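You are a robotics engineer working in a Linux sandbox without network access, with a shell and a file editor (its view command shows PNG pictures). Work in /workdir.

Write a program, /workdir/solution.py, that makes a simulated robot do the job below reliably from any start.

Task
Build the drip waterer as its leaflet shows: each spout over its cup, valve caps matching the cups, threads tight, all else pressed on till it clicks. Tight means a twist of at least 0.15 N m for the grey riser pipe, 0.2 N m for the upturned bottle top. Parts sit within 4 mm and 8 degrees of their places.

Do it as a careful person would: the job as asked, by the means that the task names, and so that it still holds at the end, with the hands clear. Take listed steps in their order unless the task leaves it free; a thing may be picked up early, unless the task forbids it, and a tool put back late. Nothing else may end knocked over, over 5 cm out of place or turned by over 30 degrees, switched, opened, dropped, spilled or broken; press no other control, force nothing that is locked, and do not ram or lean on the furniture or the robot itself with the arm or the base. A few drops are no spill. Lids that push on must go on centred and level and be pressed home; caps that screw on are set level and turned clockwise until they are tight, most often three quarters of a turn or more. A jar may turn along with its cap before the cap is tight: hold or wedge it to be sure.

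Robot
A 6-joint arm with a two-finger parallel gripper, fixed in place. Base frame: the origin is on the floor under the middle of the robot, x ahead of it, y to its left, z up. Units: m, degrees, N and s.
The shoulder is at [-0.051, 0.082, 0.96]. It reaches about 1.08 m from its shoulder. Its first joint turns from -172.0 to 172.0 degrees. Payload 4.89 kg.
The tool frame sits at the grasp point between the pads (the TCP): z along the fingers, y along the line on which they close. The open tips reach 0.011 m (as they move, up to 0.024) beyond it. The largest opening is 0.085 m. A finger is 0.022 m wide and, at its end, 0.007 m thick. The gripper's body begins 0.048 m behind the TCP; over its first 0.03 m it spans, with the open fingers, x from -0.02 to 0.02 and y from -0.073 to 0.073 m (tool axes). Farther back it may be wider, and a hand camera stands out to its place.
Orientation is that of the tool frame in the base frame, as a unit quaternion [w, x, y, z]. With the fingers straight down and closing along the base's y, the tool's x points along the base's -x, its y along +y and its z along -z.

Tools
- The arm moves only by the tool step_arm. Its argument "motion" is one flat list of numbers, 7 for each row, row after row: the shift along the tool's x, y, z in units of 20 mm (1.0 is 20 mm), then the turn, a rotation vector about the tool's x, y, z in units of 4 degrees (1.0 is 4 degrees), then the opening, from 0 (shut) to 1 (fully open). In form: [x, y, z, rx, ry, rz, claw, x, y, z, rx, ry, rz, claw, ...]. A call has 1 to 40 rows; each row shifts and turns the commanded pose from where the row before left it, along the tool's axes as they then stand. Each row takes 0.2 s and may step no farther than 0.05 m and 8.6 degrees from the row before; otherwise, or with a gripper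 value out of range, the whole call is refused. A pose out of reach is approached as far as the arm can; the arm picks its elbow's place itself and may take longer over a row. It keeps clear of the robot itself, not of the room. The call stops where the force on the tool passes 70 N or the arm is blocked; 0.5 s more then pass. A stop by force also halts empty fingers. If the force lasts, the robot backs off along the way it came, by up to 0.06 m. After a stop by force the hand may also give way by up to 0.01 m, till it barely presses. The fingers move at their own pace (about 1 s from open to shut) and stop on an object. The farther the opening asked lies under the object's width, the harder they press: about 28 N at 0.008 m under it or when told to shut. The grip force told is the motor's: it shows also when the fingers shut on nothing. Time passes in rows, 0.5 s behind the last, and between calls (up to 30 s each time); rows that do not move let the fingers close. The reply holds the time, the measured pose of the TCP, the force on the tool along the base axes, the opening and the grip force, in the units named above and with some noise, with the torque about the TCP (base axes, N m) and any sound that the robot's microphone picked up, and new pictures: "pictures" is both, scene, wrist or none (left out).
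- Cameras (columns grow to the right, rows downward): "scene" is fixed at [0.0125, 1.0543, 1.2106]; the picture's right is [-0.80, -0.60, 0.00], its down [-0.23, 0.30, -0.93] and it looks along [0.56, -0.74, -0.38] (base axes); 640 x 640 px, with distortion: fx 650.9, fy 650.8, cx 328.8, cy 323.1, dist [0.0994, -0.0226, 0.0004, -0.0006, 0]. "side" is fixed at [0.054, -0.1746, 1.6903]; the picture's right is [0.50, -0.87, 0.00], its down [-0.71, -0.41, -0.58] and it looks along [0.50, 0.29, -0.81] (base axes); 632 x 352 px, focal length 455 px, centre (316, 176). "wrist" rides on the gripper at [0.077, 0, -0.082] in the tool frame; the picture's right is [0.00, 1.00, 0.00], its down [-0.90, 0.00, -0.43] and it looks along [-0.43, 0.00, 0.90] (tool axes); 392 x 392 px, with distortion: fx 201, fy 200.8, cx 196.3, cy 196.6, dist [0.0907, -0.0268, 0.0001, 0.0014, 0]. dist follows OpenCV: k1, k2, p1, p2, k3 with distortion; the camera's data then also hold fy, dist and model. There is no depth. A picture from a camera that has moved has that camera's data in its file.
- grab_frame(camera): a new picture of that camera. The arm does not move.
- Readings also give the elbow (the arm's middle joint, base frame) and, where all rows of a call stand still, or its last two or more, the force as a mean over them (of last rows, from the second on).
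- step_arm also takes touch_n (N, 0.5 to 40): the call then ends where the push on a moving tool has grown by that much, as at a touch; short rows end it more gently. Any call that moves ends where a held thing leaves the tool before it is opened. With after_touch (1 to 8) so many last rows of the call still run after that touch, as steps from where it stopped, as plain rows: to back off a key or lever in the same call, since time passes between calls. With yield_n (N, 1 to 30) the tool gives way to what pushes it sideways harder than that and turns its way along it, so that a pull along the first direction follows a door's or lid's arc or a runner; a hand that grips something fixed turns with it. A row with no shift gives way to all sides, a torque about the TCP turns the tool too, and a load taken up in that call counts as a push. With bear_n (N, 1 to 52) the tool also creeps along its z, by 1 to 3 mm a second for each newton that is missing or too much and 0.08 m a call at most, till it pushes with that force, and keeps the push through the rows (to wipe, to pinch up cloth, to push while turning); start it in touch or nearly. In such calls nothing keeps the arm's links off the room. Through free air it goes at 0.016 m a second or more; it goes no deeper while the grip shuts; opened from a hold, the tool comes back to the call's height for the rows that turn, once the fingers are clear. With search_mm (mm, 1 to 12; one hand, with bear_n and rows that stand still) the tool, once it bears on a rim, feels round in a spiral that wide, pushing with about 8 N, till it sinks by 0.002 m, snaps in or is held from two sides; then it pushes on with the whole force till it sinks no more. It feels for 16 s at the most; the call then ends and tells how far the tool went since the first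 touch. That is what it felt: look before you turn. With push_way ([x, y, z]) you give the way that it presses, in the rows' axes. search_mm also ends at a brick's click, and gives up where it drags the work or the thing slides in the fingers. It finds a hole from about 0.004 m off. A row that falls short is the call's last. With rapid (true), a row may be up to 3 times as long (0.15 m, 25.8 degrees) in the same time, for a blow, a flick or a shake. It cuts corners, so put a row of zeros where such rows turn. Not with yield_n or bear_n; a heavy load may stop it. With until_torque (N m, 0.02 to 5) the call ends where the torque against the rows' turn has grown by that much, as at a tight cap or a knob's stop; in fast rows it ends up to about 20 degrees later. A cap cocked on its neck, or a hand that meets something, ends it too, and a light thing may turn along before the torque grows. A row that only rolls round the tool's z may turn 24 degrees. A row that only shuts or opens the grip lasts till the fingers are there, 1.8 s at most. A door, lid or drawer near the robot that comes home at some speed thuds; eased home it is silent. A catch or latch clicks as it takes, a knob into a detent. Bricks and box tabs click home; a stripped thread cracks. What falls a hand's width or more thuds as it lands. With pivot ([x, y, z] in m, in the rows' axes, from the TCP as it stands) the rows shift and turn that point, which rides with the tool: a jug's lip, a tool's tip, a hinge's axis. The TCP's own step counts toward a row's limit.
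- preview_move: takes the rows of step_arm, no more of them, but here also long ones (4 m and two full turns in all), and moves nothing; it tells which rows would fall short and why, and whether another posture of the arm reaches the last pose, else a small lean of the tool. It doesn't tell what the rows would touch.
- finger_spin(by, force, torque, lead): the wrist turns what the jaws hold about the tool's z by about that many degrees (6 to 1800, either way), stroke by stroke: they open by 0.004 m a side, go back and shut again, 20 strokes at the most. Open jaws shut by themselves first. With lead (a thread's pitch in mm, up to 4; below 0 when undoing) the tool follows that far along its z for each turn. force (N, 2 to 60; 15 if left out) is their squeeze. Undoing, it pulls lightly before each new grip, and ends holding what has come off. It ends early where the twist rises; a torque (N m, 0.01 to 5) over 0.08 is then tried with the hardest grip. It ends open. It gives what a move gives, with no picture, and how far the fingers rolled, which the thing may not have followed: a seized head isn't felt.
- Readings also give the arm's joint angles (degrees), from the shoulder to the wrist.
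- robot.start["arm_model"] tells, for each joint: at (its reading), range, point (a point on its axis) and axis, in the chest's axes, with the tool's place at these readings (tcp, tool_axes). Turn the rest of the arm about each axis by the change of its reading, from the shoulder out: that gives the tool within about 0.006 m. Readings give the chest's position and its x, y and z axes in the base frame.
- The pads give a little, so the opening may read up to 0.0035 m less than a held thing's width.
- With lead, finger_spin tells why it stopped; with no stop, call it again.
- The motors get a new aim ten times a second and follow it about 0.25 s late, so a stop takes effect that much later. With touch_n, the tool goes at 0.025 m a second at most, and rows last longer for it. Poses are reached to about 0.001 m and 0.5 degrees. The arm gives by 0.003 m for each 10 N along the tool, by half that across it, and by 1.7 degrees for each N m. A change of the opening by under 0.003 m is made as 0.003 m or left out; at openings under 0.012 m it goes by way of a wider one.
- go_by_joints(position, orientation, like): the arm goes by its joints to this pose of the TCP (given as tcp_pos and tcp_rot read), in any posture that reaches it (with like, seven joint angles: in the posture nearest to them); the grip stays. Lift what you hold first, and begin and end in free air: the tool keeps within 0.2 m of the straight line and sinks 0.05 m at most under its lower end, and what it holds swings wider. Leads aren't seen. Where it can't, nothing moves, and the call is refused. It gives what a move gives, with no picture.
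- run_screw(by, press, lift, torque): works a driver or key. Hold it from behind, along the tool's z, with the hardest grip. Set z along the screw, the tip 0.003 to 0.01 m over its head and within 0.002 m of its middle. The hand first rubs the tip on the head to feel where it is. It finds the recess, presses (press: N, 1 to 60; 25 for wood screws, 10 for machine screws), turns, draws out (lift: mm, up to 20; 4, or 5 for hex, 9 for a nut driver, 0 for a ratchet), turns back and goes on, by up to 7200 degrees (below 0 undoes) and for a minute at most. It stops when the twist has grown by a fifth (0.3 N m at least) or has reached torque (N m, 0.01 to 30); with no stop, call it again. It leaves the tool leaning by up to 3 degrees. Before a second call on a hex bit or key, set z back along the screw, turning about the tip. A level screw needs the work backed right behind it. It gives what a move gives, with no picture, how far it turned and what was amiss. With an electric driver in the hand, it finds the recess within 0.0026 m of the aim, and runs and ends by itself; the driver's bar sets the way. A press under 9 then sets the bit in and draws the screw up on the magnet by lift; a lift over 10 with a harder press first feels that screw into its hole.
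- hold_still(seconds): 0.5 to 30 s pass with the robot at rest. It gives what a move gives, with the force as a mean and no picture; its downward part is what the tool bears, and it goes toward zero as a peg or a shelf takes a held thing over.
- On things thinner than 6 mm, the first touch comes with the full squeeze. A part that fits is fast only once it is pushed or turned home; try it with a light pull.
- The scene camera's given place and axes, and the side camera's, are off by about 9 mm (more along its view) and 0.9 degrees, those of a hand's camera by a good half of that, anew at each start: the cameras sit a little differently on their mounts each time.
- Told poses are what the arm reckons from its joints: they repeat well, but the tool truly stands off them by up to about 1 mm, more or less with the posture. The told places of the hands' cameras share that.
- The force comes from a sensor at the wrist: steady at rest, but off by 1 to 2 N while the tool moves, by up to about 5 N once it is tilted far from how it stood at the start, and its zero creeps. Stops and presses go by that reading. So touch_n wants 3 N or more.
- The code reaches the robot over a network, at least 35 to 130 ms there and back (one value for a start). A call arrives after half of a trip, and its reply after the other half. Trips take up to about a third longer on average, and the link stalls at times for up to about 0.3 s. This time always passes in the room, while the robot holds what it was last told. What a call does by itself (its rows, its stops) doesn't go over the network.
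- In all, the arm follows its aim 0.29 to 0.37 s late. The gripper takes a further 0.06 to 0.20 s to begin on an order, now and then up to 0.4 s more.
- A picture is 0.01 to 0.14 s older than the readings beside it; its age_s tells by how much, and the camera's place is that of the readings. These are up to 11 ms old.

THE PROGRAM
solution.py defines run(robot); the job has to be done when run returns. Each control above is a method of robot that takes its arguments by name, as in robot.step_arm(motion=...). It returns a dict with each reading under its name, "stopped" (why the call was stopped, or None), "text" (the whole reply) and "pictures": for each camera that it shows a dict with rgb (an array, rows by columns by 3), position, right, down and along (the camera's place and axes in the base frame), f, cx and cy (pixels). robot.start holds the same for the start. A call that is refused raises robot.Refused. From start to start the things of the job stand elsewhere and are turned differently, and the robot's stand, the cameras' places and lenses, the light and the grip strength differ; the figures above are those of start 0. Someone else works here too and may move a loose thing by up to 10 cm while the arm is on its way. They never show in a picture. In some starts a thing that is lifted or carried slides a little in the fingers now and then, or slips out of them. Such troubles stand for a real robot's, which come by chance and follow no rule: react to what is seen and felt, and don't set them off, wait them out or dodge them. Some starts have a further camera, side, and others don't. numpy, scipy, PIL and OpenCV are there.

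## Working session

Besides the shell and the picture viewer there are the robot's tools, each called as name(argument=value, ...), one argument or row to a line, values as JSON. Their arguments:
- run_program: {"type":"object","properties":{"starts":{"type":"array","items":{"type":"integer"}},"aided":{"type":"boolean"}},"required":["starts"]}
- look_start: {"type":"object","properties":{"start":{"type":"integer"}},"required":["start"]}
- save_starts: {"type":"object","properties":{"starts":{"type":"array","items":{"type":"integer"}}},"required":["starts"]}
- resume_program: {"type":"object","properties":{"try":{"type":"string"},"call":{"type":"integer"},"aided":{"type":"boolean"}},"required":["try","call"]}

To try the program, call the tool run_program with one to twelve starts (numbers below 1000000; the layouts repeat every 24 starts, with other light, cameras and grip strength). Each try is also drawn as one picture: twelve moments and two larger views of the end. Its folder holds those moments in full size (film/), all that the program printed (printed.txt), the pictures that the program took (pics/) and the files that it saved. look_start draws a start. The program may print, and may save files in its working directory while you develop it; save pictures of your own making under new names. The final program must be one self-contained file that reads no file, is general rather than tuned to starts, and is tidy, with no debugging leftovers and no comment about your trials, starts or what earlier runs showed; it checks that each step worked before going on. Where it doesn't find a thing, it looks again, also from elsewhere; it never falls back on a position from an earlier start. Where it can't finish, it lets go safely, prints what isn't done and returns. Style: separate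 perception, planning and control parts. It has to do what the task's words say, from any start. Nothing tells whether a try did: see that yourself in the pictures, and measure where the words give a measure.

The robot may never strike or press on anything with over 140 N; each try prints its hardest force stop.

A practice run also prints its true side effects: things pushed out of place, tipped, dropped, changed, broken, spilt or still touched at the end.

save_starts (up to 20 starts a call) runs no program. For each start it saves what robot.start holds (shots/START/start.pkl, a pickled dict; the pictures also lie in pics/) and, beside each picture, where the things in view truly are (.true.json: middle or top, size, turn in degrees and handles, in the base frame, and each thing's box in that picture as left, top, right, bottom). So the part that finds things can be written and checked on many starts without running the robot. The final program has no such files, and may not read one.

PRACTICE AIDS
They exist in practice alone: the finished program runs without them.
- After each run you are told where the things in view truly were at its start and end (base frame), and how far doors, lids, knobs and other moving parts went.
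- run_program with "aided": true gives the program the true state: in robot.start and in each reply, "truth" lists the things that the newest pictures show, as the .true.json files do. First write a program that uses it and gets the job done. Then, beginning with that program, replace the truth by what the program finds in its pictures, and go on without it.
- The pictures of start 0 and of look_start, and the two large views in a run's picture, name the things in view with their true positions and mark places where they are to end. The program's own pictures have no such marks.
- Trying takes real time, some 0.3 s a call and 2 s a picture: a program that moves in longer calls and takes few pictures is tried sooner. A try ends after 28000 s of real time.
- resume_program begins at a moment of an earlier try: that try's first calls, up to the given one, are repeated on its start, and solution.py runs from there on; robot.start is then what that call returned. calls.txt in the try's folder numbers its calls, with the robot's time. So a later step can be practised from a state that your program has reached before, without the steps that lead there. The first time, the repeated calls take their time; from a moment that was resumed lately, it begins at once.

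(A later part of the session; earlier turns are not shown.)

```bash
cd /workdir; cat src/b_models.py src/c_arm.py src/d_view.py
```

```text
# ======================================================================================
# Models of the parts. Each stands on its origin with z up, as it does in the finished waterer.
# ======================================================================================

class Kind:
    """The model of a thing.

    rests: the ways it may rest, as (pose on a level face, [(colour, height) to look for], step of yaws to try).
    grips: where the fingers may take it, as (height on its axis, width there, how far the tips go past it).
    symmetric: turning it about its own z changes nothing.
    """

    def __init__(self, shapes, rests=(), grips=(), symmetric=True):
        self.shapes, self.grips, self.symmetric = shapes, grips, symmetric
        self.solids = Solids.join(shape.solids for shape in shapes)
        self.spheres = self.solids.spheres() if grips else None
        ends = np.concatenate([apply(pose, [half, -half]) for pose, half in zip(self.solids.poses, self.solids.halves)])
        self.centre = (ends.min(axis=0) + ends.max(axis=0)) / 2
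        self.radius = np.linalg.norm(ends - self.centre, axis=1).max()
        self.top = ends[:, 2].max()
        self.width = np.ptp(ends, axis=0)[:2].min()
        self.colours = {shape.colour: Solids.join(s.solids for s in shapes if s.colour == shape.colour)
                        for shape in shapes}
        self.rests = [(shift(*-apply(pose, self.centre)[:2]) @ pose, *search) for pose, *search in rests]


def resting(tilt, height, axis=Y):
    return shift(z=height) @ turn(axis, tilt)


def arc(centre, radii, angles):
    """Points of an ellipse in the x-z plane."""
    angles = np.radians(angles)
    return np.c_[centre[0] + radii[0] * np.cos(angles), 0 * angles, centre[1] + radii[1] * np.sin(angles)]


UPRIGHT = np.eye(4)
COLOUR_ORDER = ("red", "yellow", "blue", "white")
STATIONS = (-0.095, -0.020, 0.055, 0.130)
CUP_ROW, SPOUT_ROW, VALVE_ROW = -0.0417, 0.018, 0.056
STUD_X, DRAIN_X = -0.165, 0.178
SLATE_TOP, SHOULDER_TOP, PIPE_LENGTH, BOTTLE_LENGTH = 0.018, 0.044, 0.110, 0.125
RACK_TOP, RACK_PEGS = 0.012, (-0.09, -0.03, 0.03, 0.09)


def fitting(x, y, body, stem, top):
    profile = [(body, SLATE_TOP), (body, SHOULDER_TOP), (stem, SHOULDER_TOP), (stem, top)]
    return Lathe("brass", profile, (x, y), trust=0.3)


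BASE = Kind([Slab("slate", (-0.2, 0.2), (-0.0785, 0.0785), (0, 0.017), trust=0.15),
             Slab("tray", (-0.1317, 0.1667), (-0.0757, -0.0077), (0.017, 0.026),
                  [(x, CUP_ROW, 0.0214) for x in STATIONS]),
             Tube("copper", [(STUD_X, VALVE_ROW, 0.03), (DRAIN_X, VALVE_ROW, 0.03)], 0.006, trust=0.1),
             *(fitting(x, SPOUT_ROW, 0.0085, 0.003, 0.058) for x in STATIONS),
             *(fitting(x, VALVE_ROW, 0.010, 0.0026, 0.055) for x in STATIONS),
             fitting(STUD_X, VALVE_ROW, 0.016, 0.0073, 0.055), fitting(DRAIN_X, VALVE_ROW, 0.010, 0.005, 0.055)],
            [(UPRIGHT, [("tray", 0.025), ("slate", 0.016)], 4)], symmetric=False)
RACK = Kind([Slab("wood", (-0.040, 0.110), (-0.125, 0.125), (0, RACK_TOP))],
            [(UPRIGHT, [("wood", 0.011)], 6)], symmetric=False)
BLOCK = Kind([Slab("wood", (-0.030, 0.030), (-0.04, 0.04), (0, 0.030), [(0, 0, 0.0066)]),
              Slab("wood", (-0.115, -0.030), (-0.04, 0.04), (0, 0.012)),
              Lathe("wood", [(0.0106, 0.012), (0.0106, 0.0305)], (-0.078, 0))],
             [(UPRIGHT, [("wood", 0.011)], 6)], symmetric=False)
LEAFLET = Kind([Slab("paper", (0.002, 0.299), (-0.21, 0.21), (-0.004, 0), lean=60),
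                *(Slab("paper", (x, 0.205), (-0.21, 0.21), (0, 1.6 * x), trust=0) for x in (0.004, 0.04, 0.08, 0.12))],
               [(UPRIGHT, [("paper", 0.002)], 6)], symmetric=False)


def cup(colour):
    body = [(0.0200, 0), (0.0234, 0.012), (0.0266, 0.024), (0.0270, 0.036), (0.0258, 0.0525)]
    return Kind([Lathe(colour, body), Lathe("plant", [(0.021, 0.0526), (0.020, 0.066), (0.010, 0.074)], trust=0),
                 Tube(colour, arc((0.028, 0.034), (0.014, 0.0125), np.linspace(-85, 85, 6)), 0.003)],
                [(UPRIGHT, [(colour, 0.02), ("plant", 0.062)], 360)], [(0.033, 0.054, 0.009)], symmetric=False)


def cap(colour, radius, height):
    layers = [(colour, 0.012)]
    return Kind([Lathe(colour, [(radius, 0), (radius, height)])], [(UPRIGHT, layers, 360)],
                [(0.012, 2 * radius, depth) for depth in (0.0085, 0.004)])


SPOUT = Kind([Lathe("black", [(0.0088, 0), (0.0088, 0.026)]),
              Tube("copper", [(0, 0, 0.026), *arc((0.030, 0.075), (0.030, 0.030), np.linspace(180, 0, 9))], 0.005),
              Lathe("black", [(0.004, 0.060), (0.0058, 0.066), (0.0058, 0.075)], (0.060, 0), trust=0.5)],
             [], [(0.037, 0.010, 0.006), (0.05, 0.010, 0.012), (0.068, 0.010, 0.018)], symmetric=False)
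PIPE = Kind([Lathe("grey", [(0.016, 0), (0.016, 0.030), (0.012, 0.030), (0.012, 0.0933), (0.014, 0.0933),
                            (0.014, 0.0974), (0.0106, 0.0974), (0.0106, PIPE_LENGTH)])],
            [(UPRIGHT, [("grey", 0.015), ("grey", 0.085)], 360), (resting(92.7, 0.0175), [("grey", 0.016)], 10)],
            [(height, 0.024, depth) for height in (0.074, 0.056) for depth in (0.013, 0.008, 0.004)])
STRAINER = Kind([Lathe("steel", [(0.005, 0), (0.005, 0.025)], trust=0.5),
                 Lathe("orange", [(0.0075, 0.025), (0.0083, 0.027), (0.0083, 0.0365), (0.0075, 0.0392), (0.006, 0.041)])],
                [(UPRIGHT, [("orange", 0.033)], 360), (resting(83, 0.005), [("orange", 0.008)], 15)],
                [(0.034, 0.0166, depth) for depth in (0.007, 0.002)])
BOTTLE = Kind([Lathe("green", [(0.015, 0), (0.015, 0.022), (0.0205, 0.034), (0.0255, 0.046), (0.0285, 0.058),
                               (0.0285, BOTTLE_LENGTH)])],
              [(resting(0, 0.012), [("green", 0.06), ("green", 0.12)], 360),
               (resting(90, 0.0285), [("green", 0.028)], 10)],
              [(height, 0.057, depth) for height in (0.085, 0.105, 0.070) for depth in (0.016, 0.008)])
LID = Kind([Lathe("green", [(0.025, 0), (0.025, 0.0055), (0.030, 0.0055), (0.030, 0.0105), (0.009, 0.014),
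                            (0.009, 0.030)])],
           [(UPRIGHT, [("green", 0.009)], 360)], [(0.024, 0.018, depth) for depth in (0.008, 0.004)])


# How a part joins the waterer. entry: the height over its seat at which it can first touch anything;
# play: the most by which it stands over its seat once it has slid on; torque: the least twist of a thread.
Joint = namedtuple("Joint", "fixing entry play force torque", defaults=[0.0])


def leaflet_steps():
    """The parts in the leaflet's order, as (name, kind, place in the frame of the base, joint)."""
    stations = list(zip(COLOUR_ORDER, STATIONS))
    riser = flat(STUD_X, VALVE_ROW, SHOULDER_TOP)
    bottle = riser @ shift(z=0.098)
    return [*((f"{colour} cup", cup(colour), flat(x, CUP_ROW, SLATE_TOP, -60), Joint("rest", 0.008, 0.003, 8))
              for colour, x in stations),
            *((f"{colour} valve cap", cap(colour, 0.0111, 0.021), flat(x, VALVE_ROW, SHOULDER_TOP),
               Joint("press", 0.013, 0.0075, 10)) for colour, x in stations),
            *((f"{colour} cup's spout", SPOUT, flat(x, SPOUT_ROW, SHOULDER_TOP, -90), Joint("push", 0.014, 0.008, 10))
              for colour, x in stations),
            ("drain cap", cap("black", 0.010, 0.020), flat(DRAIN_X, VALVE_ROW, SHOULDER_TOP), Joint("press", 0.013, 0.0075, 10)),
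            ("riser pipe", PIPE, riser, Joint("screw", 0.012, 0.0095, 6, 0.15)),
            ("strainer", STRAINER, riser @ shift(z=0.085), Joint("rest", 0.025, 0.005, 6)),
            ("bottle top", BOTTLE, bottle, Joint("screw", 0.028, 0.013, 6, 0.2)),
            ("lid", LID, bottle @ shift(z=0.118), Joint("press", 0.007, 0.004, 8))]


# ======================================================================================
# Model of the robot
# ======================================================================================

SHOULDER = np.array([0.06, 0.0, 0.96])
UPPER_ARM, FOREARM, WRIST_SIDE, WRIST_LINK, HAND_LENGTH = 0.425, 0.392, 0.134, 0.100, 0.242
JOINT_RANGE = np.array([[-165, 165], [-90, 108], [12, 152], [-60, 268], [22, 158], [-171, 171]])
MAX_OPENING = 0.085


def arm_frames(q):
    """The elbow, the two wrist points, the normal of the arm's plane and the tool's pose."""
    q1, q2, q3, q4, q5, q6 = np.radians(q)
    out, normal = np.array([np.cos(q1), np.sin(q1), 0]), np.array([-np.sin(q1), np.cos(q1), 0])
    elbow = SHOULDER + UPPER_ARM * (np.sin(q2) * out + np.cos(q2) * Z)
    wrist = elbow + FOREARM * (np.sin(q2 + q3) * out + np.cos(q2 + q3) * Z)
    slope = q2 + q3 - q4
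    link = np.cos(slope) * out - np.sin(slope) * Z
    centre = wrist + WRIST_SIDE * normal + WRIST_LINK * link
    z = np.cos(q5) * normal + np.sin(q5) * np.cross(normal, link)
    x = -np.cos(q6) * link - np.sin(q6) * np.cross(z, link)
    tool = np.eye(4)
    tool[:3] = np.c_[x, np.cross(z, x), z, centre + HAND_LENGTH * z]
    return elbow, wrist, centre, normal, tool


def joints_for(tool):
    """The joint angles of a tool pose with the elbow up, or None if it is out of range."""
    x, z = tool[:3, 0], tool[:3, 2]
    centre = tool[:3, 3] - HAND_LENGTH * z - SHOULDER
    radius = np.hypot(centre[0], centre[1])
    if radius < WRIST_SIDE + 0.06:
        return None
    q1 = np.arctan2(centre[1], centre[0]) - np.arcsin(WRIST_SIDE / radius)
    out, normal = np.array([np.cos(q1), np.sin(q1), 0]), np.array([-np.sin(q1), np.cos(q1), 0])
    slope = np.arctan2(-(z @ out), -z[2])
    link = np.cos(slope) * out - np.sin(slope) * Z
    wrist = centre - WRIST_LINK * link
    a, b = wrist @ out, wrist[2]
    cosine = (a * a + b * b - UPPER_ARM ** 2 - FOREARM ** 2) / (2 * UPPER_ARM * FOREARM)
    if abs(cosine) > 1:
        return None
    q3 = np.arccos(cosine)
    q2 = np.arctan2(a, b) - np.arctan2(FOREARM * np.sin(q3), UPPER_ARM + FOREARM * cosine)
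    q6 = np.arctan2(link @ tool[:3, 1], -(link @ x))
    q = np.degrees([q1, q2, q3, q2 + q3 - slope, np.arccos(np.clip(z @ normal, -1, 1)), q6])
    return q if np.all((q > JOINT_RANGE[:, 0]) & (q < JOINT_RANGE[:, 1])) else None


CAMERA_MOUNT = shift(0.07694, -0.00007, -0.08134) @ turn(Y, -25.48) @ turn(Z, 90)


def tip_reach(opening):
    """How far the fingertips stand beyond the tool's point."""
    return np.sqrt(0.0575 ** 2 - (opening / 2 - 0.0057) ** 2) - 0.033


def fingertip_edges():
    """Points and tangents of the edges that the camera sees of the tips of the fully open fingers."""
    corners = np.array([(9.1, 50.7, 0.2), (9.1, 50.7, 10.2), (9.1, 42.3, 10.2), (-10.2, 42.3, 10.2),
                        (-10.2, 42.3, -14.8)]) / 1000
    edges = [(a * [1, side, 1], b * [1, side, 1]) for side in (-1, 1) for a, b in zip(corners, corners[1:])]
    return (np.concatenate([np.linspace(a, b, 7)[1:-1] for a, b in edges]),
            np.repeat([unit(b - a) for a, b in edges], 5, axis=0))


def link(start, end, width, thickness):
    """A flat link of a finger between two (y, z) points of the tool frame."""
    (y0, z0), (y1, z1) = start, end
    pose = shift(0, (y0 + y1) / 2, (z0 + z1) / 2) @ turn(X, -np.degrees(np.arctan2(y1 - y0, z1 - z0)))
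    return Solids([pose], [[width / 2, thickness / 2, (np.hypot(y1 - y0, z1 - z0) + thickness) / 2]], [False])


@functools.lru_cache(maxsize=None)
def hand_solids(opening_mm):
    """The gripper without its camera, in the tool frame."""
    inner, tip = opening_mm / 2000, tip_reach(opening_mm / 1000)
    knuckle = np.array([inner + 0.0075, tip - 0.0445])
    joint = knuckle + [0.018, -0.0065]
    swing = np.arctan2(0.037, 0.044) - np.arctan2(knuckle[0] - 0.0132, knuckle[1] + 0.0775) - 0.119
    crank = np.array([0.0306 + 0.0317 * np.cos(swing), -0.0835 + 0.0317 * np.sin(swing)])
    finger = Solids.join([cuboid((-0.011, 0.011), (inner, inner + 0.0075), (tip - 0.0375, tip)),
                          link(knuckle + [0.001, 0.020], joint, 0.016, 0.012),
                          link(knuckle, (0.0132, -0.0775), 0.039, 0.013),
                          link(joint, crank, 0.027, 0.013), link(crank, (0.0306, -0.0835), 0.027, 0.013)])
    return Solids.join([finger, finger.moved(turn(Z, 180)), cuboid((-0.02, 0.02), (-0.04, 0.04), (-0.1, -0.063)),
                        rod(-0.16 * Z, -0.08 * Z, 0.04)])


@functools.lru_cache(maxsize=None)
def hand_spheres(opening_mm):
    """The gripper with its camera and bracket, in the tool frame."""
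    extras = [(0.083, 0, -0.094, 0.027), (0.056, 0, -0.11, 0.016), (0, 0, -0.165, 0.046), (0, 0, -0.2, 0.046),
              *((-0.044, y, z, 0.019) for y in (-0.01, 0.01) for z in (-0.082, -0.102))]
    return np.r_[hand_solids(opening_mm).spheres(), extras]


def arm_spheres(q):
    """The wrist, the forearm and the elbow."""
    elbow, wrist, centre, normal, tool = arm_frames(q)
    bend = wrist + WRIST_SIDE * normal
    chains = [(elbow, wrist, 9, 0.055), (elbow, elbow + 0.14 * normal, 3, 0.075), (wrist, bend, 4, 0.055),
              (bend - 0.15 * (centre - bend), centre, 3, 0.055), (centre, centre - 0.02 * tool[:3, 2], 2, 0.055)]
    return np.concatenate([np.c_[np.linspace(a, b, n), np.full(n, r)] for a, b, n, r in chains])


# ======================================================================================
# Perception
# ======================================================================================

TABLE_RGB = np.array([0.665, 0.75, 0.833])

# Hue, saturation and brightness (the table's is 0.83) as (low, high, softness), in light balanced on the table.
COLOURS = {
    "table": ((198, 220, 8), (0.16, 0.32, 0.04), (0.3, 9, 0.15)),
    "red": ((346, 367, 8), (0.38, 1, 0.15), (0.2, 9, 0.1)),
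    "orange": ((18, 30, 6), (0.58, 1, 0.2), (0.68, 9, 0.2)),
    "yellow": ((43, 62, 4), (0.42, 1, 0.18), (0.25, 9, 0.1)),
    "green": ((115, 172, 15), (0.2, 1, 0.08), (0.33, 9, 0.12)),
    "blue": ((213, 232, 5), (0.46, 1, 0.14), (0.2, 9, 0.1)),
    "white": ((0, 360, 1), (0, 0.09, 0.06), (0.7, 9, 0.3)),
    "grey": ((0, 360, 1), (0, 0.12, 0.04), (0.35, 0.8, 0.15)),
    "steel": ((0, 360, 1), (0, 0.13, 0.04), (0, 9, 0.1)),
    "paper": ((0, 360, 1), (0, 0.12, 0.04), (0.2, 9, 0.15)),
    "black": ((0, 360, 1), (0, 0.5, 0.15), (0, 0.36, 0.16)),
    "slate": ((0, 360, 1), (0, 0.15, 0.06), (0.2, 0.52, 0.12)),
    "plant": ((0, 360, 1), (0, 1, 0.1), (0, 0.38, 0.18)),
    "tray": ((28, 38, 4), (0.27, 0.55, 0.1), (0.7, 9, 0.2)),
    "wood": ((12, 27, 4), (0.25, 0.7, 0.1), (0.3, 9, 0.15)),
    "brass": ((35, 55, 8), (0.25, 1, 0.15), (0.2, 9, 0.1)),
    "copper": ((14, 28, 6), (0.3, 1, 0.15), (0.3, 9, 0.1)),
}


def told_pose(picture):
    u, _, vt = np.linalg.svd(np.array([picture["right"], picture["down"], picture["along"]], float).T)
    pose = shift(*picture["position"])
    pose[:3, :3] = u @ vt
    return pose


def sample(image, pixels, interpolation=cv2.INTER_LINEAR):
    """The image's values at a grid or a list of pixels."""
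    count = pixels.size // 2
    grid = np.resize(pixels.astype(np.float32), (count // 256 + 1, 256, 2))
    values = cv2.remap(image, grid, None, interpolation, borderMode=cv2.BORDER_REPLICATE)
    return values.reshape(-1, *image.shape[2:])[:count].reshape(pixels.shape[:-1] + image.shape[2:])


class Camera:
    """The wrist camera: its lens, and what is learnt about its mount and its colours."""

    def __init__(self, picture):
        self.matrix = np.array([[picture["f"], 0, picture["cx"]], [0, picture.get("fy", picture["f"]), picture["cy"]],
                                [0, 0, 1]], float)
        self.distortion = np.array(picture.get("dist", np.zeros(5)), float)
        self.size = np.array(picture["rgb"].shape[1::-1])
        self.correction = np.eye(4)
        self.table_tints = []

    def pixels(self, points):
        """Where points of the camera's frame show; those far outside the view go far outside the picture."""
        depth = np.maximum(points[..., 2], 1e-4)
        x, y = points[..., 0] / depth, points[..., 1] / depth
        r2 = np.minimum(x * x + y * y, 2.5)
        k1, k2, p1, p2, k3 = self.distortion
        gain = 1 + r2 * (k1 + r2 * (k2 + r2 * k3))
        u, v = x * gain + 2 * p1 * x * y + p2 * (r2 + 2 * x * x), y * gain + p1 * (r2 + 2 * y * y) + 2 * p2 * x * y
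        pixels = np.stack([u, v], axis=-1) * self.matrix.diagonal()[:2] + self.matrix[:2, 2]
        return np.where((r2 < 2.5)[..., None], pixels, -1000.0)

    def inside(self, pixels, border=4):
        return ((pixels > border) & (pixels < self.size - 1 - border)).all(axis=-1)

    @functools.lru_cache(maxsize=None)
    def past_hand(self, opening_mm):
        """A mask of the pixels that surely look past the gripper."""
        grid = np.stack(np.meshgrid(*(np.linspace(0, n - 1, n // 4) for n in self.size)), axis=-1)
        rays = cv2.undistortPoints(grid.reshape(-1, 1, 2), self.matrix, self.distortion).reshape(-1, 2)
        far = apply(CAMERA_MOUNT, 0.2 * np.c_[rays, np.ones(len(rays))])
        hidden = hand_solids(opening_mm).grown(0.005).hide(far, CAMERA_MOUNT[:3, 3])
        return cv2.resize((~hidden).reshape(grid.shape[:2]).astype(np.float32), tuple(self.size))


class View:
    """One picture of the wrist camera."""

    def __init__(self, camera, picture, opening):
        self.camera, self.told, self.opening_mm = camera, told_pose(picture), round(opening * 1000)
        self.tool = self.told @ inverse(CAMERA_MOUNT)
        self.hand = hand_solids(self.opening_mm).grown(0.0012).moved(self.tool)
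        self.rgb = picture["rgb"]
        small = cv2.resize(self.rgb, None, fx=0.25, fy=0.25, interpolation=cv2.INTER_AREA).astype(np.float32) + 1
        self.light, self.tints = small[..., 1], np.log(small / small[..., 1:2])
        self.note_table_tint()

    def table_pixels(self, tint):
        return (np.linalg.norm(self.tints - tint, axis=2) < 0.05) & (self.light > 60)

    def note_table_tint(self):
        """The table is the bluest of the large faces."""
        blueness = np.where(self.light > 60, self.tints[..., 2] - self.tints[..., 0], -1)
        table = np.abs(blueness - np.percentile(blueness, 92)) < 0.02
        for _ in range(3):
            table = self.table_pixels(np.median(self.tints[table], axis=0)) if table.any() else table
        if table.mean() > 0.15 or not self.camera.table_tints:
            self.camera.table_tints.append(np.median(self.tints[table], axis=0))

    def gains(self):
        """A coarse map of the gains that give the table its known colour, in light and in shade."""
        tint = np.median(self.camera.table_tints, axis=0)
        table = cv2.erode(self.table_pixels(tint).astype(np.float32), np.ones((3, 3)))
        light = (np.sum(table * self.light) + 50 * 180) / (table.sum() + 50)
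        for spread in (16, 5):
            lit, share = (cv2.GaussianBlur(image, (0, 0), spread) for image in (table * self.light, table))
            light = (lit + 0.04 * light) / (share + 0.04)
        return (TABLE_RGB / np.exp(tint) / light[..., None]).astype(np.float32)

    def image(self):
        return cv2.GaussianBlur(self.rgb.astype(np.float32), (0, 0), 0.6)

    @property
    def pose(self):
        return self.told @ self.camera.correction

    @property
    def eye(self):
        return self.pose[:3, 3]

    def project(self, points):
        return self.camera.pixels(apply(inverse(self.pose), points))

    def likeness(self, colour, pixels):
        """From 0 to 1, how well the picture shows that colour at these pixels."""
        rgb = sample(self.image, pixels) * sample(self.gains, pixels / 4 - 0.5)
        hsv = cv2.cvtColor(rgb.reshape(1, -1, 3), cv2.COLOR_RGB2HSV).reshape(rgb.shape)
        ranges = np.array(COLOURS[colour], np.float32)
        off = hsv - ranges[:, :2].mean(axis=1)
        off[..., 0] = wrap(off[..., 0])
        return np.clip(1 - (np.abs(off) - (ranges[:, 1] - ranges[:, 0]) / 2) / ranges[:, 2], 0, 1).prod(axis=-1)

    def across(self, points, tangents):
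        """The pixels of outline points, the outline's run there and its outward normal."""
        pixels = self.project(points)
        run = unit(self.project(points + 1e-4 * tangents) - pixels)
        return pixels, run, run[:, ::-1] * [-1, 1]

    def borders(self, points, tangents, reach, colours):
        """Like edges, for the places where each point's colour ends."""
        pixels, _, normal = self.across(points, tangents)
        steps = np.arange(-reach - 3, reach + 3.1)
        probes = pixels[:, None] + normal[:, None] * steps[:, None]
        profile = np.zeros(probes.shape[:2])
        for colour in set(colours):
            profile[colours == colour] = self.likeness(colour, probes[colours == colour])
        sums = np.cumsum(profile, axis=1)
        drops = (2 * sums[:, 3:-3] - sums[:, :-6] - sums[:, 6:]) / 3
        best = np.argmax(drops + 0.1 * (sums[:, 3:-3] - 0.5 * steps[3:-3]) - 0.02 * np.abs(steps[3:-3]), axis=1)
        offset = steps[best + 3] + 0.5
        return pixels + normal * offset[:, None], normal, offset, np.maximum(drops[np.arange(len(best)), best], 0)

    def edges(self, points, tangents, reach):
        """The nearest strong edge across each outline point: its pixel, the normal, its distance and a weight."""
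        pixels, run, normal = self.across(points, tangents)
        steps = np.arange(-reach - 1, reach + 1.01, 0.25)
        probes = pixels[:, None] + normal[:, None] * steps[:, None]
        profile = sum(sample(self.image, probes + k * run[:, None], cv2.INTER_CUBIC) for k in (-1, 0, 1)) / 3
        slope, steps = np.linalg.norm(profile[:, 4:] - profile[:, :-4], axis=2), steps[2:-2]
        peak = slope[:, 1:-1] * (slope[:, 1:-1] >= np.maximum(slope[:, 2:], slope[:, :-2]))
        best = np.argmax(peak * np.exp(-(steps[1:-1] / reach) ** 2), axis=1)
        rows = np.arange(len(points))
        before, at, after = (slope[rows, best + k] for k in range(3))
        offset = steps[best + 1] + np.clip((before - after) / (before - 2 * at + after - 1e-9) / 8, -0.25, 0.25)
        return pixels + normal * offset[:, None], normal, offset, np.clip((peak[rows, best] - 3) / 10, 0, 1)
```

```bash
cd /workdir; cat src/e_perceive.py src/e_scene.py
```

```text
class Thing:
    """A part or a piece of furniture, with its pose and how well the pictures bore that out."""

    def __init__(self, name, kind, place=None, joint=None):
        self.name, self.kind, self.place, self.joint = name, kind, place, joint
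        self.pose, self.quality, self.fixed = None, 0.0, False

    @property
    def solids(self):
        return self.kind.solids.moved(self.pose)

    @property
    def centre(self):
        return apply(self.pose, self.kind.centre)


def visible(kind, pose, view, others, trace):
    """For each shape, what trace(shape, eye) gives, kept where the view shows it, in the model's frame."""
    back = inverse(pose)
    eye = apply(back, view.eye)
    screen = Solids.join([others, view.hand]).moved(back)
    found = []
    for shape in kind.shapes:
        columns = trace(shape, eye)
        keep = view.camera.inside(view.project(apply(pose, columns[0])))
        rest = Solids.join([screen, *(s.solids for s in kind.shapes if s is not shape)])
        keep[keep] = ~rest.hide(columns[0][keep] + 0.003 * unit(eye - columns[0][keep]), eye)
        found.append([column[keep] for column in columns])
    return found


def outline(kind, pose, view, others):
    """The points of the outline that the view shows, with their tangents, weights and colours."""
    traced = visible(kind, pose, view, others, lambda shape, eye: shape.outline(eye))
    colours = np.repeat([shape.colour for shape in kind.shapes], [len(row[0]) for row in traced])
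    points, tangents, weights = (np.concatenate(column) for column in zip(*traced))
    return [column[weights > 0] for column in (points, tangents, weights, colours)]


def skin(kind, pose, view, others):
    traced = visible(kind, pose, view, others, lambda shape, eye: [shape.skin(eye)])
    return [(shape.colour, points) for shape, (points,) in zip(kind.shapes, traced) if len(points)]


SLIDING = np.eye(6)[[0, 1, 5]]
LEVEL = np.eye(6)[[0, 1, 2, 5]]
FREE = np.eye(6)


def fit(kind, pose, views, others, freedom, reaches=(3, 2, 1.5), calibrate=False, by_colour=False):
    """Moves the model, by the twists in freedom about its centre, till its outline lies on the pictures' edges.

    With calibrate the correction of the camera's mount is fitted along with it, helped by the open fingertips.
    With by_colour the borders of the model's colours stand in for the edges: less exact, but found from afar.
    """
    camera, count = views[0].camera, len(freedom) + 6 * calibrate
    stiffness = np.r_[np.abs(freedom) @ [1e4, 1e4, 1e4, 10, 10, 10], [1e4, 1e4, 1e4, 1e3, 1e3, 1e3] * calibrate]

    def changed(x):
        centre = shift(*apply(pose, kind.centre))
        moved = centre @ twist(x[:len(freedom)] @ freedom) @ inverse(centre) @ pose
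        return moved, camera.correction @ twist(x[len(freedom):]) if calibrate else camera.correction

    def misses(x):
        moved, correction = changed(x)
        frames = [view.told @ correction for view, *_ in found]
        frames = [inverse(frame) @ (view.tool if points is tips else moved) for frame, (view, points, *_) in zip(frames, found)]
        return np.concatenate([((camera.pixels(apply(frame, points)) - edge) * normal).sum(axis=1)
                               for frame, (_, points, edge, normal, _) in zip(frames, found)])

    traced, traced_at, (tips, tip_runs) = None, pose, fingertip_edges()
    for reach in reaches:
        if traced is None or gap(pose, traced_at)[0] > 0.004 or gap(pose, traced_at)[1] > 3:
            traced, traced_at = [(view, *outline(kind, pose, view, others)) for view in views], pose
        found = []
        for view, points, tangents, weights, colours in traced:
            if len(points):
                placed = apply(pose, points), tangents @ pose[:3, :3].T, reach
                edge, normal, _, strength = view.borders(*placed, colours) if by_colour else view.edges(*placed)
                found.append((view, points, edge, normal, weights * strength))
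            if calibrate and reach <= 4:
                edge, normal, _, strength = view.edges(apply(view.tool, tips), tip_runs @ view.tool[:3, :3].T, reach)
                found.append((view, tips, edge, normal, 0.5 * strength))
        if not found:
            break
        miss, x = misses(np.zeros(count)), np.zeros(count)
        slopes = np.stack([(misses(step) - miss) / 1e-5 for step in np.eye(count) * 1e-5], axis=1)
        trust = np.concatenate([row[-1] for row in found]) * (np.abs(slopes).max(axis=1) < 1e5)
        for scale in reach * np.array([1, 0.6, 0.4, 0.25, 0.2, 0.2]):
            weight = trust / (1 + ((miss + slopes @ x) / scale) ** 2)
            x = -np.linalg.solve(slopes.T @ (slopes * weight[:, None]) + np.diag(stiffness), slopes.T @ (weight * miss))
        pose, camera.correction = changed(x)
    return pose


def agreement(kind, pose, views, others):
    """The share of the outline that lies on edges, the share of the skin in its colour, and how much shows."""
    edge_sum = edge_count = colour_sum = colour_count = 0.0
    for view in views:
        points, tangents, weights, _ = outline(kind, pose, view, others)
        if len(points):
            _, _, offset, strength = view.edges(apply(pose, points), tangents @ pose[:3, :3].T, 3)
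            edge_sum += weights @ (np.minimum(2 * strength, 1) * np.exp(-(offset / 1.2) ** 2))
            edge_count += weights.sum()
        for colour, points in skin(kind, pose, view, others):
            colour_sum += view.likeness(colour, view.project(apply(pose, points))).sum()
            colour_count += len(points)
    return edge_sum / (edge_count + 1e-9), colour_sum / (colour_count + 1e-9), edge_count


class PlanView:
    """Maps of where a colour lies at a given height, fused from several views."""

    def __init__(self, views, low, high, cell):
        self.views, self.cell, self.sighted, self.shares = views, cell, {}, {}
        axes = (np.arange(a, b, cell) for a, b in zip(low, high))
        self.grid = np.stack(np.meshgrid(*axes, [0.0], indexing="ij"), axis=-1)[:, :, 0]

    def sightings(self, z):
        """For each view the cells that it shows, their pixels and their weights."""
        if z not in self.sighted:
            points, rows = self.grid + z * Z, []
            for view in self.views:
                pixels = view.project(points).astype(np.float32)
                seen = view.camera.inside(pixels) & (sample(view.camera.past_hand(view.opening_mm), pixels) > 0.99)
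                if seen.any():
                    distance = np.linalg.norm(view.eye - points[seen], axis=1)
                    rows.append((view, seen, pixels[seen], (view.eye[2] - z) ** 2 / distance ** 4))
            self.sighted = {z: rows}
        return self.sighted[z]

    def share(self, colour, z):
        if (colour, z) not in self.shares:
            total, weights = np.zeros((2, *self.grid.shape[:2]), np.float32)
            for view, seen, pixels, weight in self.sightings(z):
                total[seen] += weight * view.likeness(colour, pixels)
                weights[seen] += weight
            self.shares[colour, z] = total / (weights + 1e-6)
        return self.shares[colour, z]

    def slim_share(self, colour, z, width):
        """The same without the patches that are too broad for a thing of that width."""
        if (colour, z, width) not in self.shares:
            size = int((1.3 * width + 0.015) / self.cell) | 1
            self.shares[colour, z, width] = cv2.morphologyEx(self.share(colour, z), cv2.MORPH_TOPHAT, np.ones((size, size)))
        return self.shares[colour, z, width]

    def matches(self, kind, pose, layers, level):
        """A map of how well the model, so turned and on a face at that level, fits the colours."""
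        reach = np.ceil((kind.radius + 0.015) / self.cell)
        steps = np.arange(-reach, reach + 1) * self.cell
        window = np.stack(np.meshgrid(steps, steps, [0.0], indexing="ij"), axis=-1).reshape(-1, 3)
        score = 1.0
        for colour, height in layers:
            distance = kind.colours[colour].moved(pose).distance(window + height * Z).reshape(len(steps), -1)
            inside, around = distance < 0.001, (distance > 0.006) & (distance < 0.015)
            kernel = inside / inside.sum() - 0.8 * around / around.sum()
            slim = self.slim_share(colour, level + height, kind.width)
            response = cv2.filter2D(slim, -1, kernel, borderType=cv2.BORDER_CONSTANT)
            score = score * np.maximum(response, 0) ** (1 / len(layers))
        return score

    def candidates(self, kind, rests, level, taken, count):
        """The poses that fit the colours best, the best first."""
        found = []
        for rest, layers, yaw_step in rests:
            poses = [turn(Z, yaw) @ rest for yaw in np.arange(0, 360, yaw_step)]
            scores = np.array([self.matches(kind, pose, layers, level) for pose in poses])
            best = scores.max(axis=0)
            cells = best > 0.08
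            best[cells] *= taken.distance(self.grid[cells] + (level + layers[0][1]) * Z) > 0
            peaks = (best == cv2.dilate(best, np.ones((9, 9)))) & (best > 0.08)
            for i, j in np.argwhere(peaks)[np.argsort(-best[peaks])[:count]]:
                k = scores[:, i, j].argmax()
                for pose in [poses[k], poses[k - len(poses) // 2]][:len(poses)]:
                    found.append((best[i, j], shift(*self.grid[i, j] + level * Z) @ pose))
        return sorted(found, key=lambda row: -row[0])


SURE = 0.4


def turned_to_handle(kind, pose, views, others):
    """The cup's pose, turned to where its handle stands out from its body."""
    body, handle = Solids.join(shape.solids for shape in kind.shapes[:-1]).grown(0.001).moved(pose), kind.shapes[-1]
    poses = [pose @ turn(Z, yaw) for yaw in range(0, 360, 4)]
    points = np.concatenate([apply(turned, handle.points) for turned in poses])
    total, count = np.zeros((2, len(points)))
    for view in views:
        pixels = view.project(points)
        seen = view.camera.inside(pixels) & ~body.hide(points + 0.1 * unit(points - view.eye), view.eye)
        seen &= ~Solids.join([others, view.hand]).hide(points, view.eye)
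        total += seen * view.likeness(handle.colour, pixels)
        count += seen
    return poses[np.argmax(total.reshape(len(poses), -1).sum(axis=1) / (count.reshape(len(poses), -1).sum(axis=1) + 4))]


def apart(kind, pose, other):
    """How far two poses of a part differ at its ends."""
    ends = kind.spheres[:, :3] * ([0, 0, 1] if kind.symmetric else 1)
    return np.linalg.norm(apply(pose, ends) - apply(other, ends), axis=1).max()


class Scene:
    """What is known of the table and of the things on it."""

    def __init__(self):
        self.base, self.rack = Thing("base", BASE), Thing("spout rack", RACK)
        self.block, self.leaflet = Thing("block", BLOCK), Thing("leaflet", LEAFLET)
        self.parts = [Thing(*step) for step in leaflet_steps()]
        self.things = [self.base, self.leaflet, self.rack, self.block, *self.parts]
        self.level, self.low, self.high = 0.0, None, None

    @property
    def room(self):
        """The table, and the wall behind it with its window sill."""
        (x0, y0), (x1, y1), z = self.low, self.high, self.level
        return Solids.join([cuboid((x0, x1), (y0, y1), (z - 0.1, z)), cuboid((x1, x1 + 0.1), (-2, 2), (0, z + 0.2)),
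                            cuboid((x1 + 0.02, x1 + 0.1), (-2, 2), (0, 2)),
                            cuboid((x1 - 0.046, x1 + 0.1), (-2, 2), (z + 0.175, z + 0.213))])

    def solids(self, *without):
        return Solids.join(thing.solids for thing in self.things if thing.pose is not None and thing not in without)

    def goal(self, part):
        return self.base.pose @ part.place

    def find_table(self, views, levels):
        """Takes the level at which the views agree best about the table, and the table's extent there."""
        plan = PlanView(views, (-0.1, -1.0), (1.3, 1.3), 0.01)

        def blur(z):
            share = plan.share("table", z)[sum(row[1].astype(int) for row in plan.sightings(z)) > 1]
            return (share @ (1 - share) + 1) / (share.sum() + 1)

        self.level = min(levels, key=blur)
        mask = cv2.morphologyEx(np.uint8(plan.share("table", self.level) > 0.5), cv2.MORPH_OPEN, np.ones((3, 3)))
        count, labels, stats, _ = cv2.connectedComponentsWithStats(mask)
        if count > 1:
            cells = plan.grid[labels == 1 + stats[1:, cv2.CC_STAT_AREA].argmax()][:, :2]
            self.low, self.high = cells.min(axis=0) - 0.005, cells.max(axis=0) + 0.005
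        return count > 1

    def plan_view(self, views, cell, around=None, reach=0.0):
        low, high = (self.low, self.high) if around is None else (around[:2] - reach, around[:2] + reach)
        return PlanView(views, np.maximum(low, self.low), np.minimum(high, self.high), cell)

    def views_of(self, thing, pose, views, count=5):
        """The nearest views that show the thing at that pose."""
        centre, others = apply(pose, thing.kind.centre[None]), self.solids(thing)

        def shows(view):
            return (view.camera.inside(view.project(centre))[0]
                    and not Solids.join([others, view.hand]).hide(centre + 0.02 * unit(view.eye - centre), view.eye)[0])

        return sorted(filter(shows, views), key=lambda view: np.linalg.norm(view.eye - centre))[:count]

    def quality(self, thing, pose, views):
        edges, colours, amount = agreement(thing.kind, pose, views, self.solids(thing))
        return edges * np.sqrt(colours) * amount / (amount + 5)

    def try_pose(self, thing, pose, views, freedom=SLIDING):
        """Fits the thing from that pose on; gives the fit's quality, the pose and the views used."""
        kind, others = thing.kind, self.solids(thing)
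        if not views:
            return 0.0, pose, views
        if kind is not SPOUT:
            pose = fit(kind, pose, views, others, freedom, (10, 8, 6, 4) if freedom is FREE else (6, 4), by_colour=True)
        pose = fit(kind, pose, views, others, freedom, (3, 2, 1.5))
        if thing.name.endswith("cup"):
            pose = fit(kind, turned_to_handle(kind, pose, views, others), views, others, freedom, (2, 1.5))
        return self.quality(thing, pose, views), pose, views

    def refine(self, thing, pose, views):
        """Like try_pose, for a thing that may also lie propped up on something."""
        row = self.try_pose(thing, pose, views)
        if thing.kind in (BOTTLE, PIPE, STRAINER):
            propped = self.try_pose(thing, pose, views, FREE)
            lowest = (apply(propped[1], thing.kind.spheres[:, :3])[:, 2] - thing.kind.spheres[:, 3]).min()
            if propped[0] > row[0] + 0.04 and apart(thing.kind, row[1], propped[1]) > 0.004 and lowest > self.level - 0.003:
                return propped
        return row

    def search(self, thing, plan, empty=(), tries=6):
        """The best fit among the places where the colours suit the thing, but for those known to be empty."""
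        taken = Solids.join([self.solids(thing), *empty])
        best, found = (0.0, None, []), plan.candidates(thing.kind, thing.kind.rests, self.level, taken, tries)
        for score, pose in found[:tries]:
            if best[0] > 0.5 and score < 0.75 * found[0][0]:
                break
            best = max(best, self.refine(thing, pose, self.views_of(thing, pose, plan.views)), key=lambda row: row[0])
        return best

    def settle(self, thing, row, least=0.25):
        if row[0] > least:
            thing.quality, thing.pose = row[:2]
        return row[0] > least

    def find_base(self, views):
        self.find_table(views, self.level + np.arange(-0.06, 0.061, 0.01))
        _, pose, near = self.search(self.base, self.plan_view(views, 0.006), tries=2)
        if pose is None:
            return False
        pose = fit(BASE, pose, near, Solids(), LEVEL, (10, 8, 6, 4, 3, 2, 1.5), calibrate=True)
        self.level = pose[2, 3]
        return self.settle(self.base, (self.quality(self.base, pose, near), pose))

    def calibrate(self, views):
        """Fits the base and the camera's mount together; the base also gives the table's true level."""
        near = self.views_of(self.base, self.base.pose, views, 12)
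        pose = fit(BASE, self.base.pose, near, self.solids(self.base), LEVEL, (6, 4, 4, 3, 2, 1.5, 1.5), calibrate=True)
        self.settle(self.base, (self.quality(self.base, pose, near), pose), 0)
        self.find_table(views, [pose[2, 3]])

    def find_things(self, views):
        """Finds the large things first, since they hide the small ones."""
        coarse, fine = self.plan_view(views, 0.006), self.plan_view(views, 0.003)
        loose = sorted((part for part in self.parts if part.kind is not SPOUT), key=lambda part: -part.kind.radius)
        for thing in (self.leaflet, self.rack, self.block, *loose):
            found = self.settle(thing, self.search(thing, coarse if thing.kind.radius > 0.05 else fine))
            if found and thing is self.rack:
                self.find_spouts(views)
        DEBUG("survey", [(t.name, round(t.quality, 2), ERR(t, t.pose)) for t in self.things])

    def find_spouts(self, views):
        """The spouts stand on the pegs of the rack, which looks the same from either side without them."""
        spouts = [part for part in self.parts if part.kind is SPOUT]
        middle = shift(*RACK.centre[:2])
        racks = [self.rack.pose @ middle @ turn(Z, yaw) @ inverse(middle) for yaw in (0, 180)]
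        rows = [[self.try_pose(spouts[0], peg, self.views_of(spouts[0], peg, views))
                 for peg in (rack @ shift(0, y, RACK_TOP) for y in RACK_PEGS)] for rack in racks]
        side = np.argmax([sum(row[0] for row in pegs) for pegs in rows])
        self.rack.pose = racks[side]
        for spout, row in zip(spouts, rows[side]):
            self.settle(spout, row, 0.15)

    def checked(self, thing, view):
        """The thing's pose with the small correction that one view can give, or None if the view shows it gone."""
        others = self.solids(thing)
        freedom = SLIDING if thing.kind is BASE or thing.pose[2, 2] < 0.9 else SLIDING[:2]
        if agreement(thing.kind, thing.pose, [view], others)[2] < 15:
            return thing.pose
        pose = fit(thing.kind, thing.pose, [view], others, freedom, (4, 3, 2, 1.5))
        before, after = self.quality(thing, thing.pose, [view]), self.quality(thing, pose, [view])
        moved = np.linalg.norm(apply(pose, thing.kind.centre) - thing.centre)
        DEBUG("checked", round(before, 2), round(after, 2), round(moved * 1000, 1))
        if moved < 0.0015 and after > max(before, 0.25):
            return pose
        return thing.pose if before > max(after - 0.15, 0.2) else None

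    def in_hand(self, part, hold, view):
        """The pose of the held part, which may have slid or swung between the pads."""
        expected = view.tool @ hold
        DEBUG("in hand", round(self.quality(part, expected, [view]), 2), ERR(part, expected))
        return expected
```

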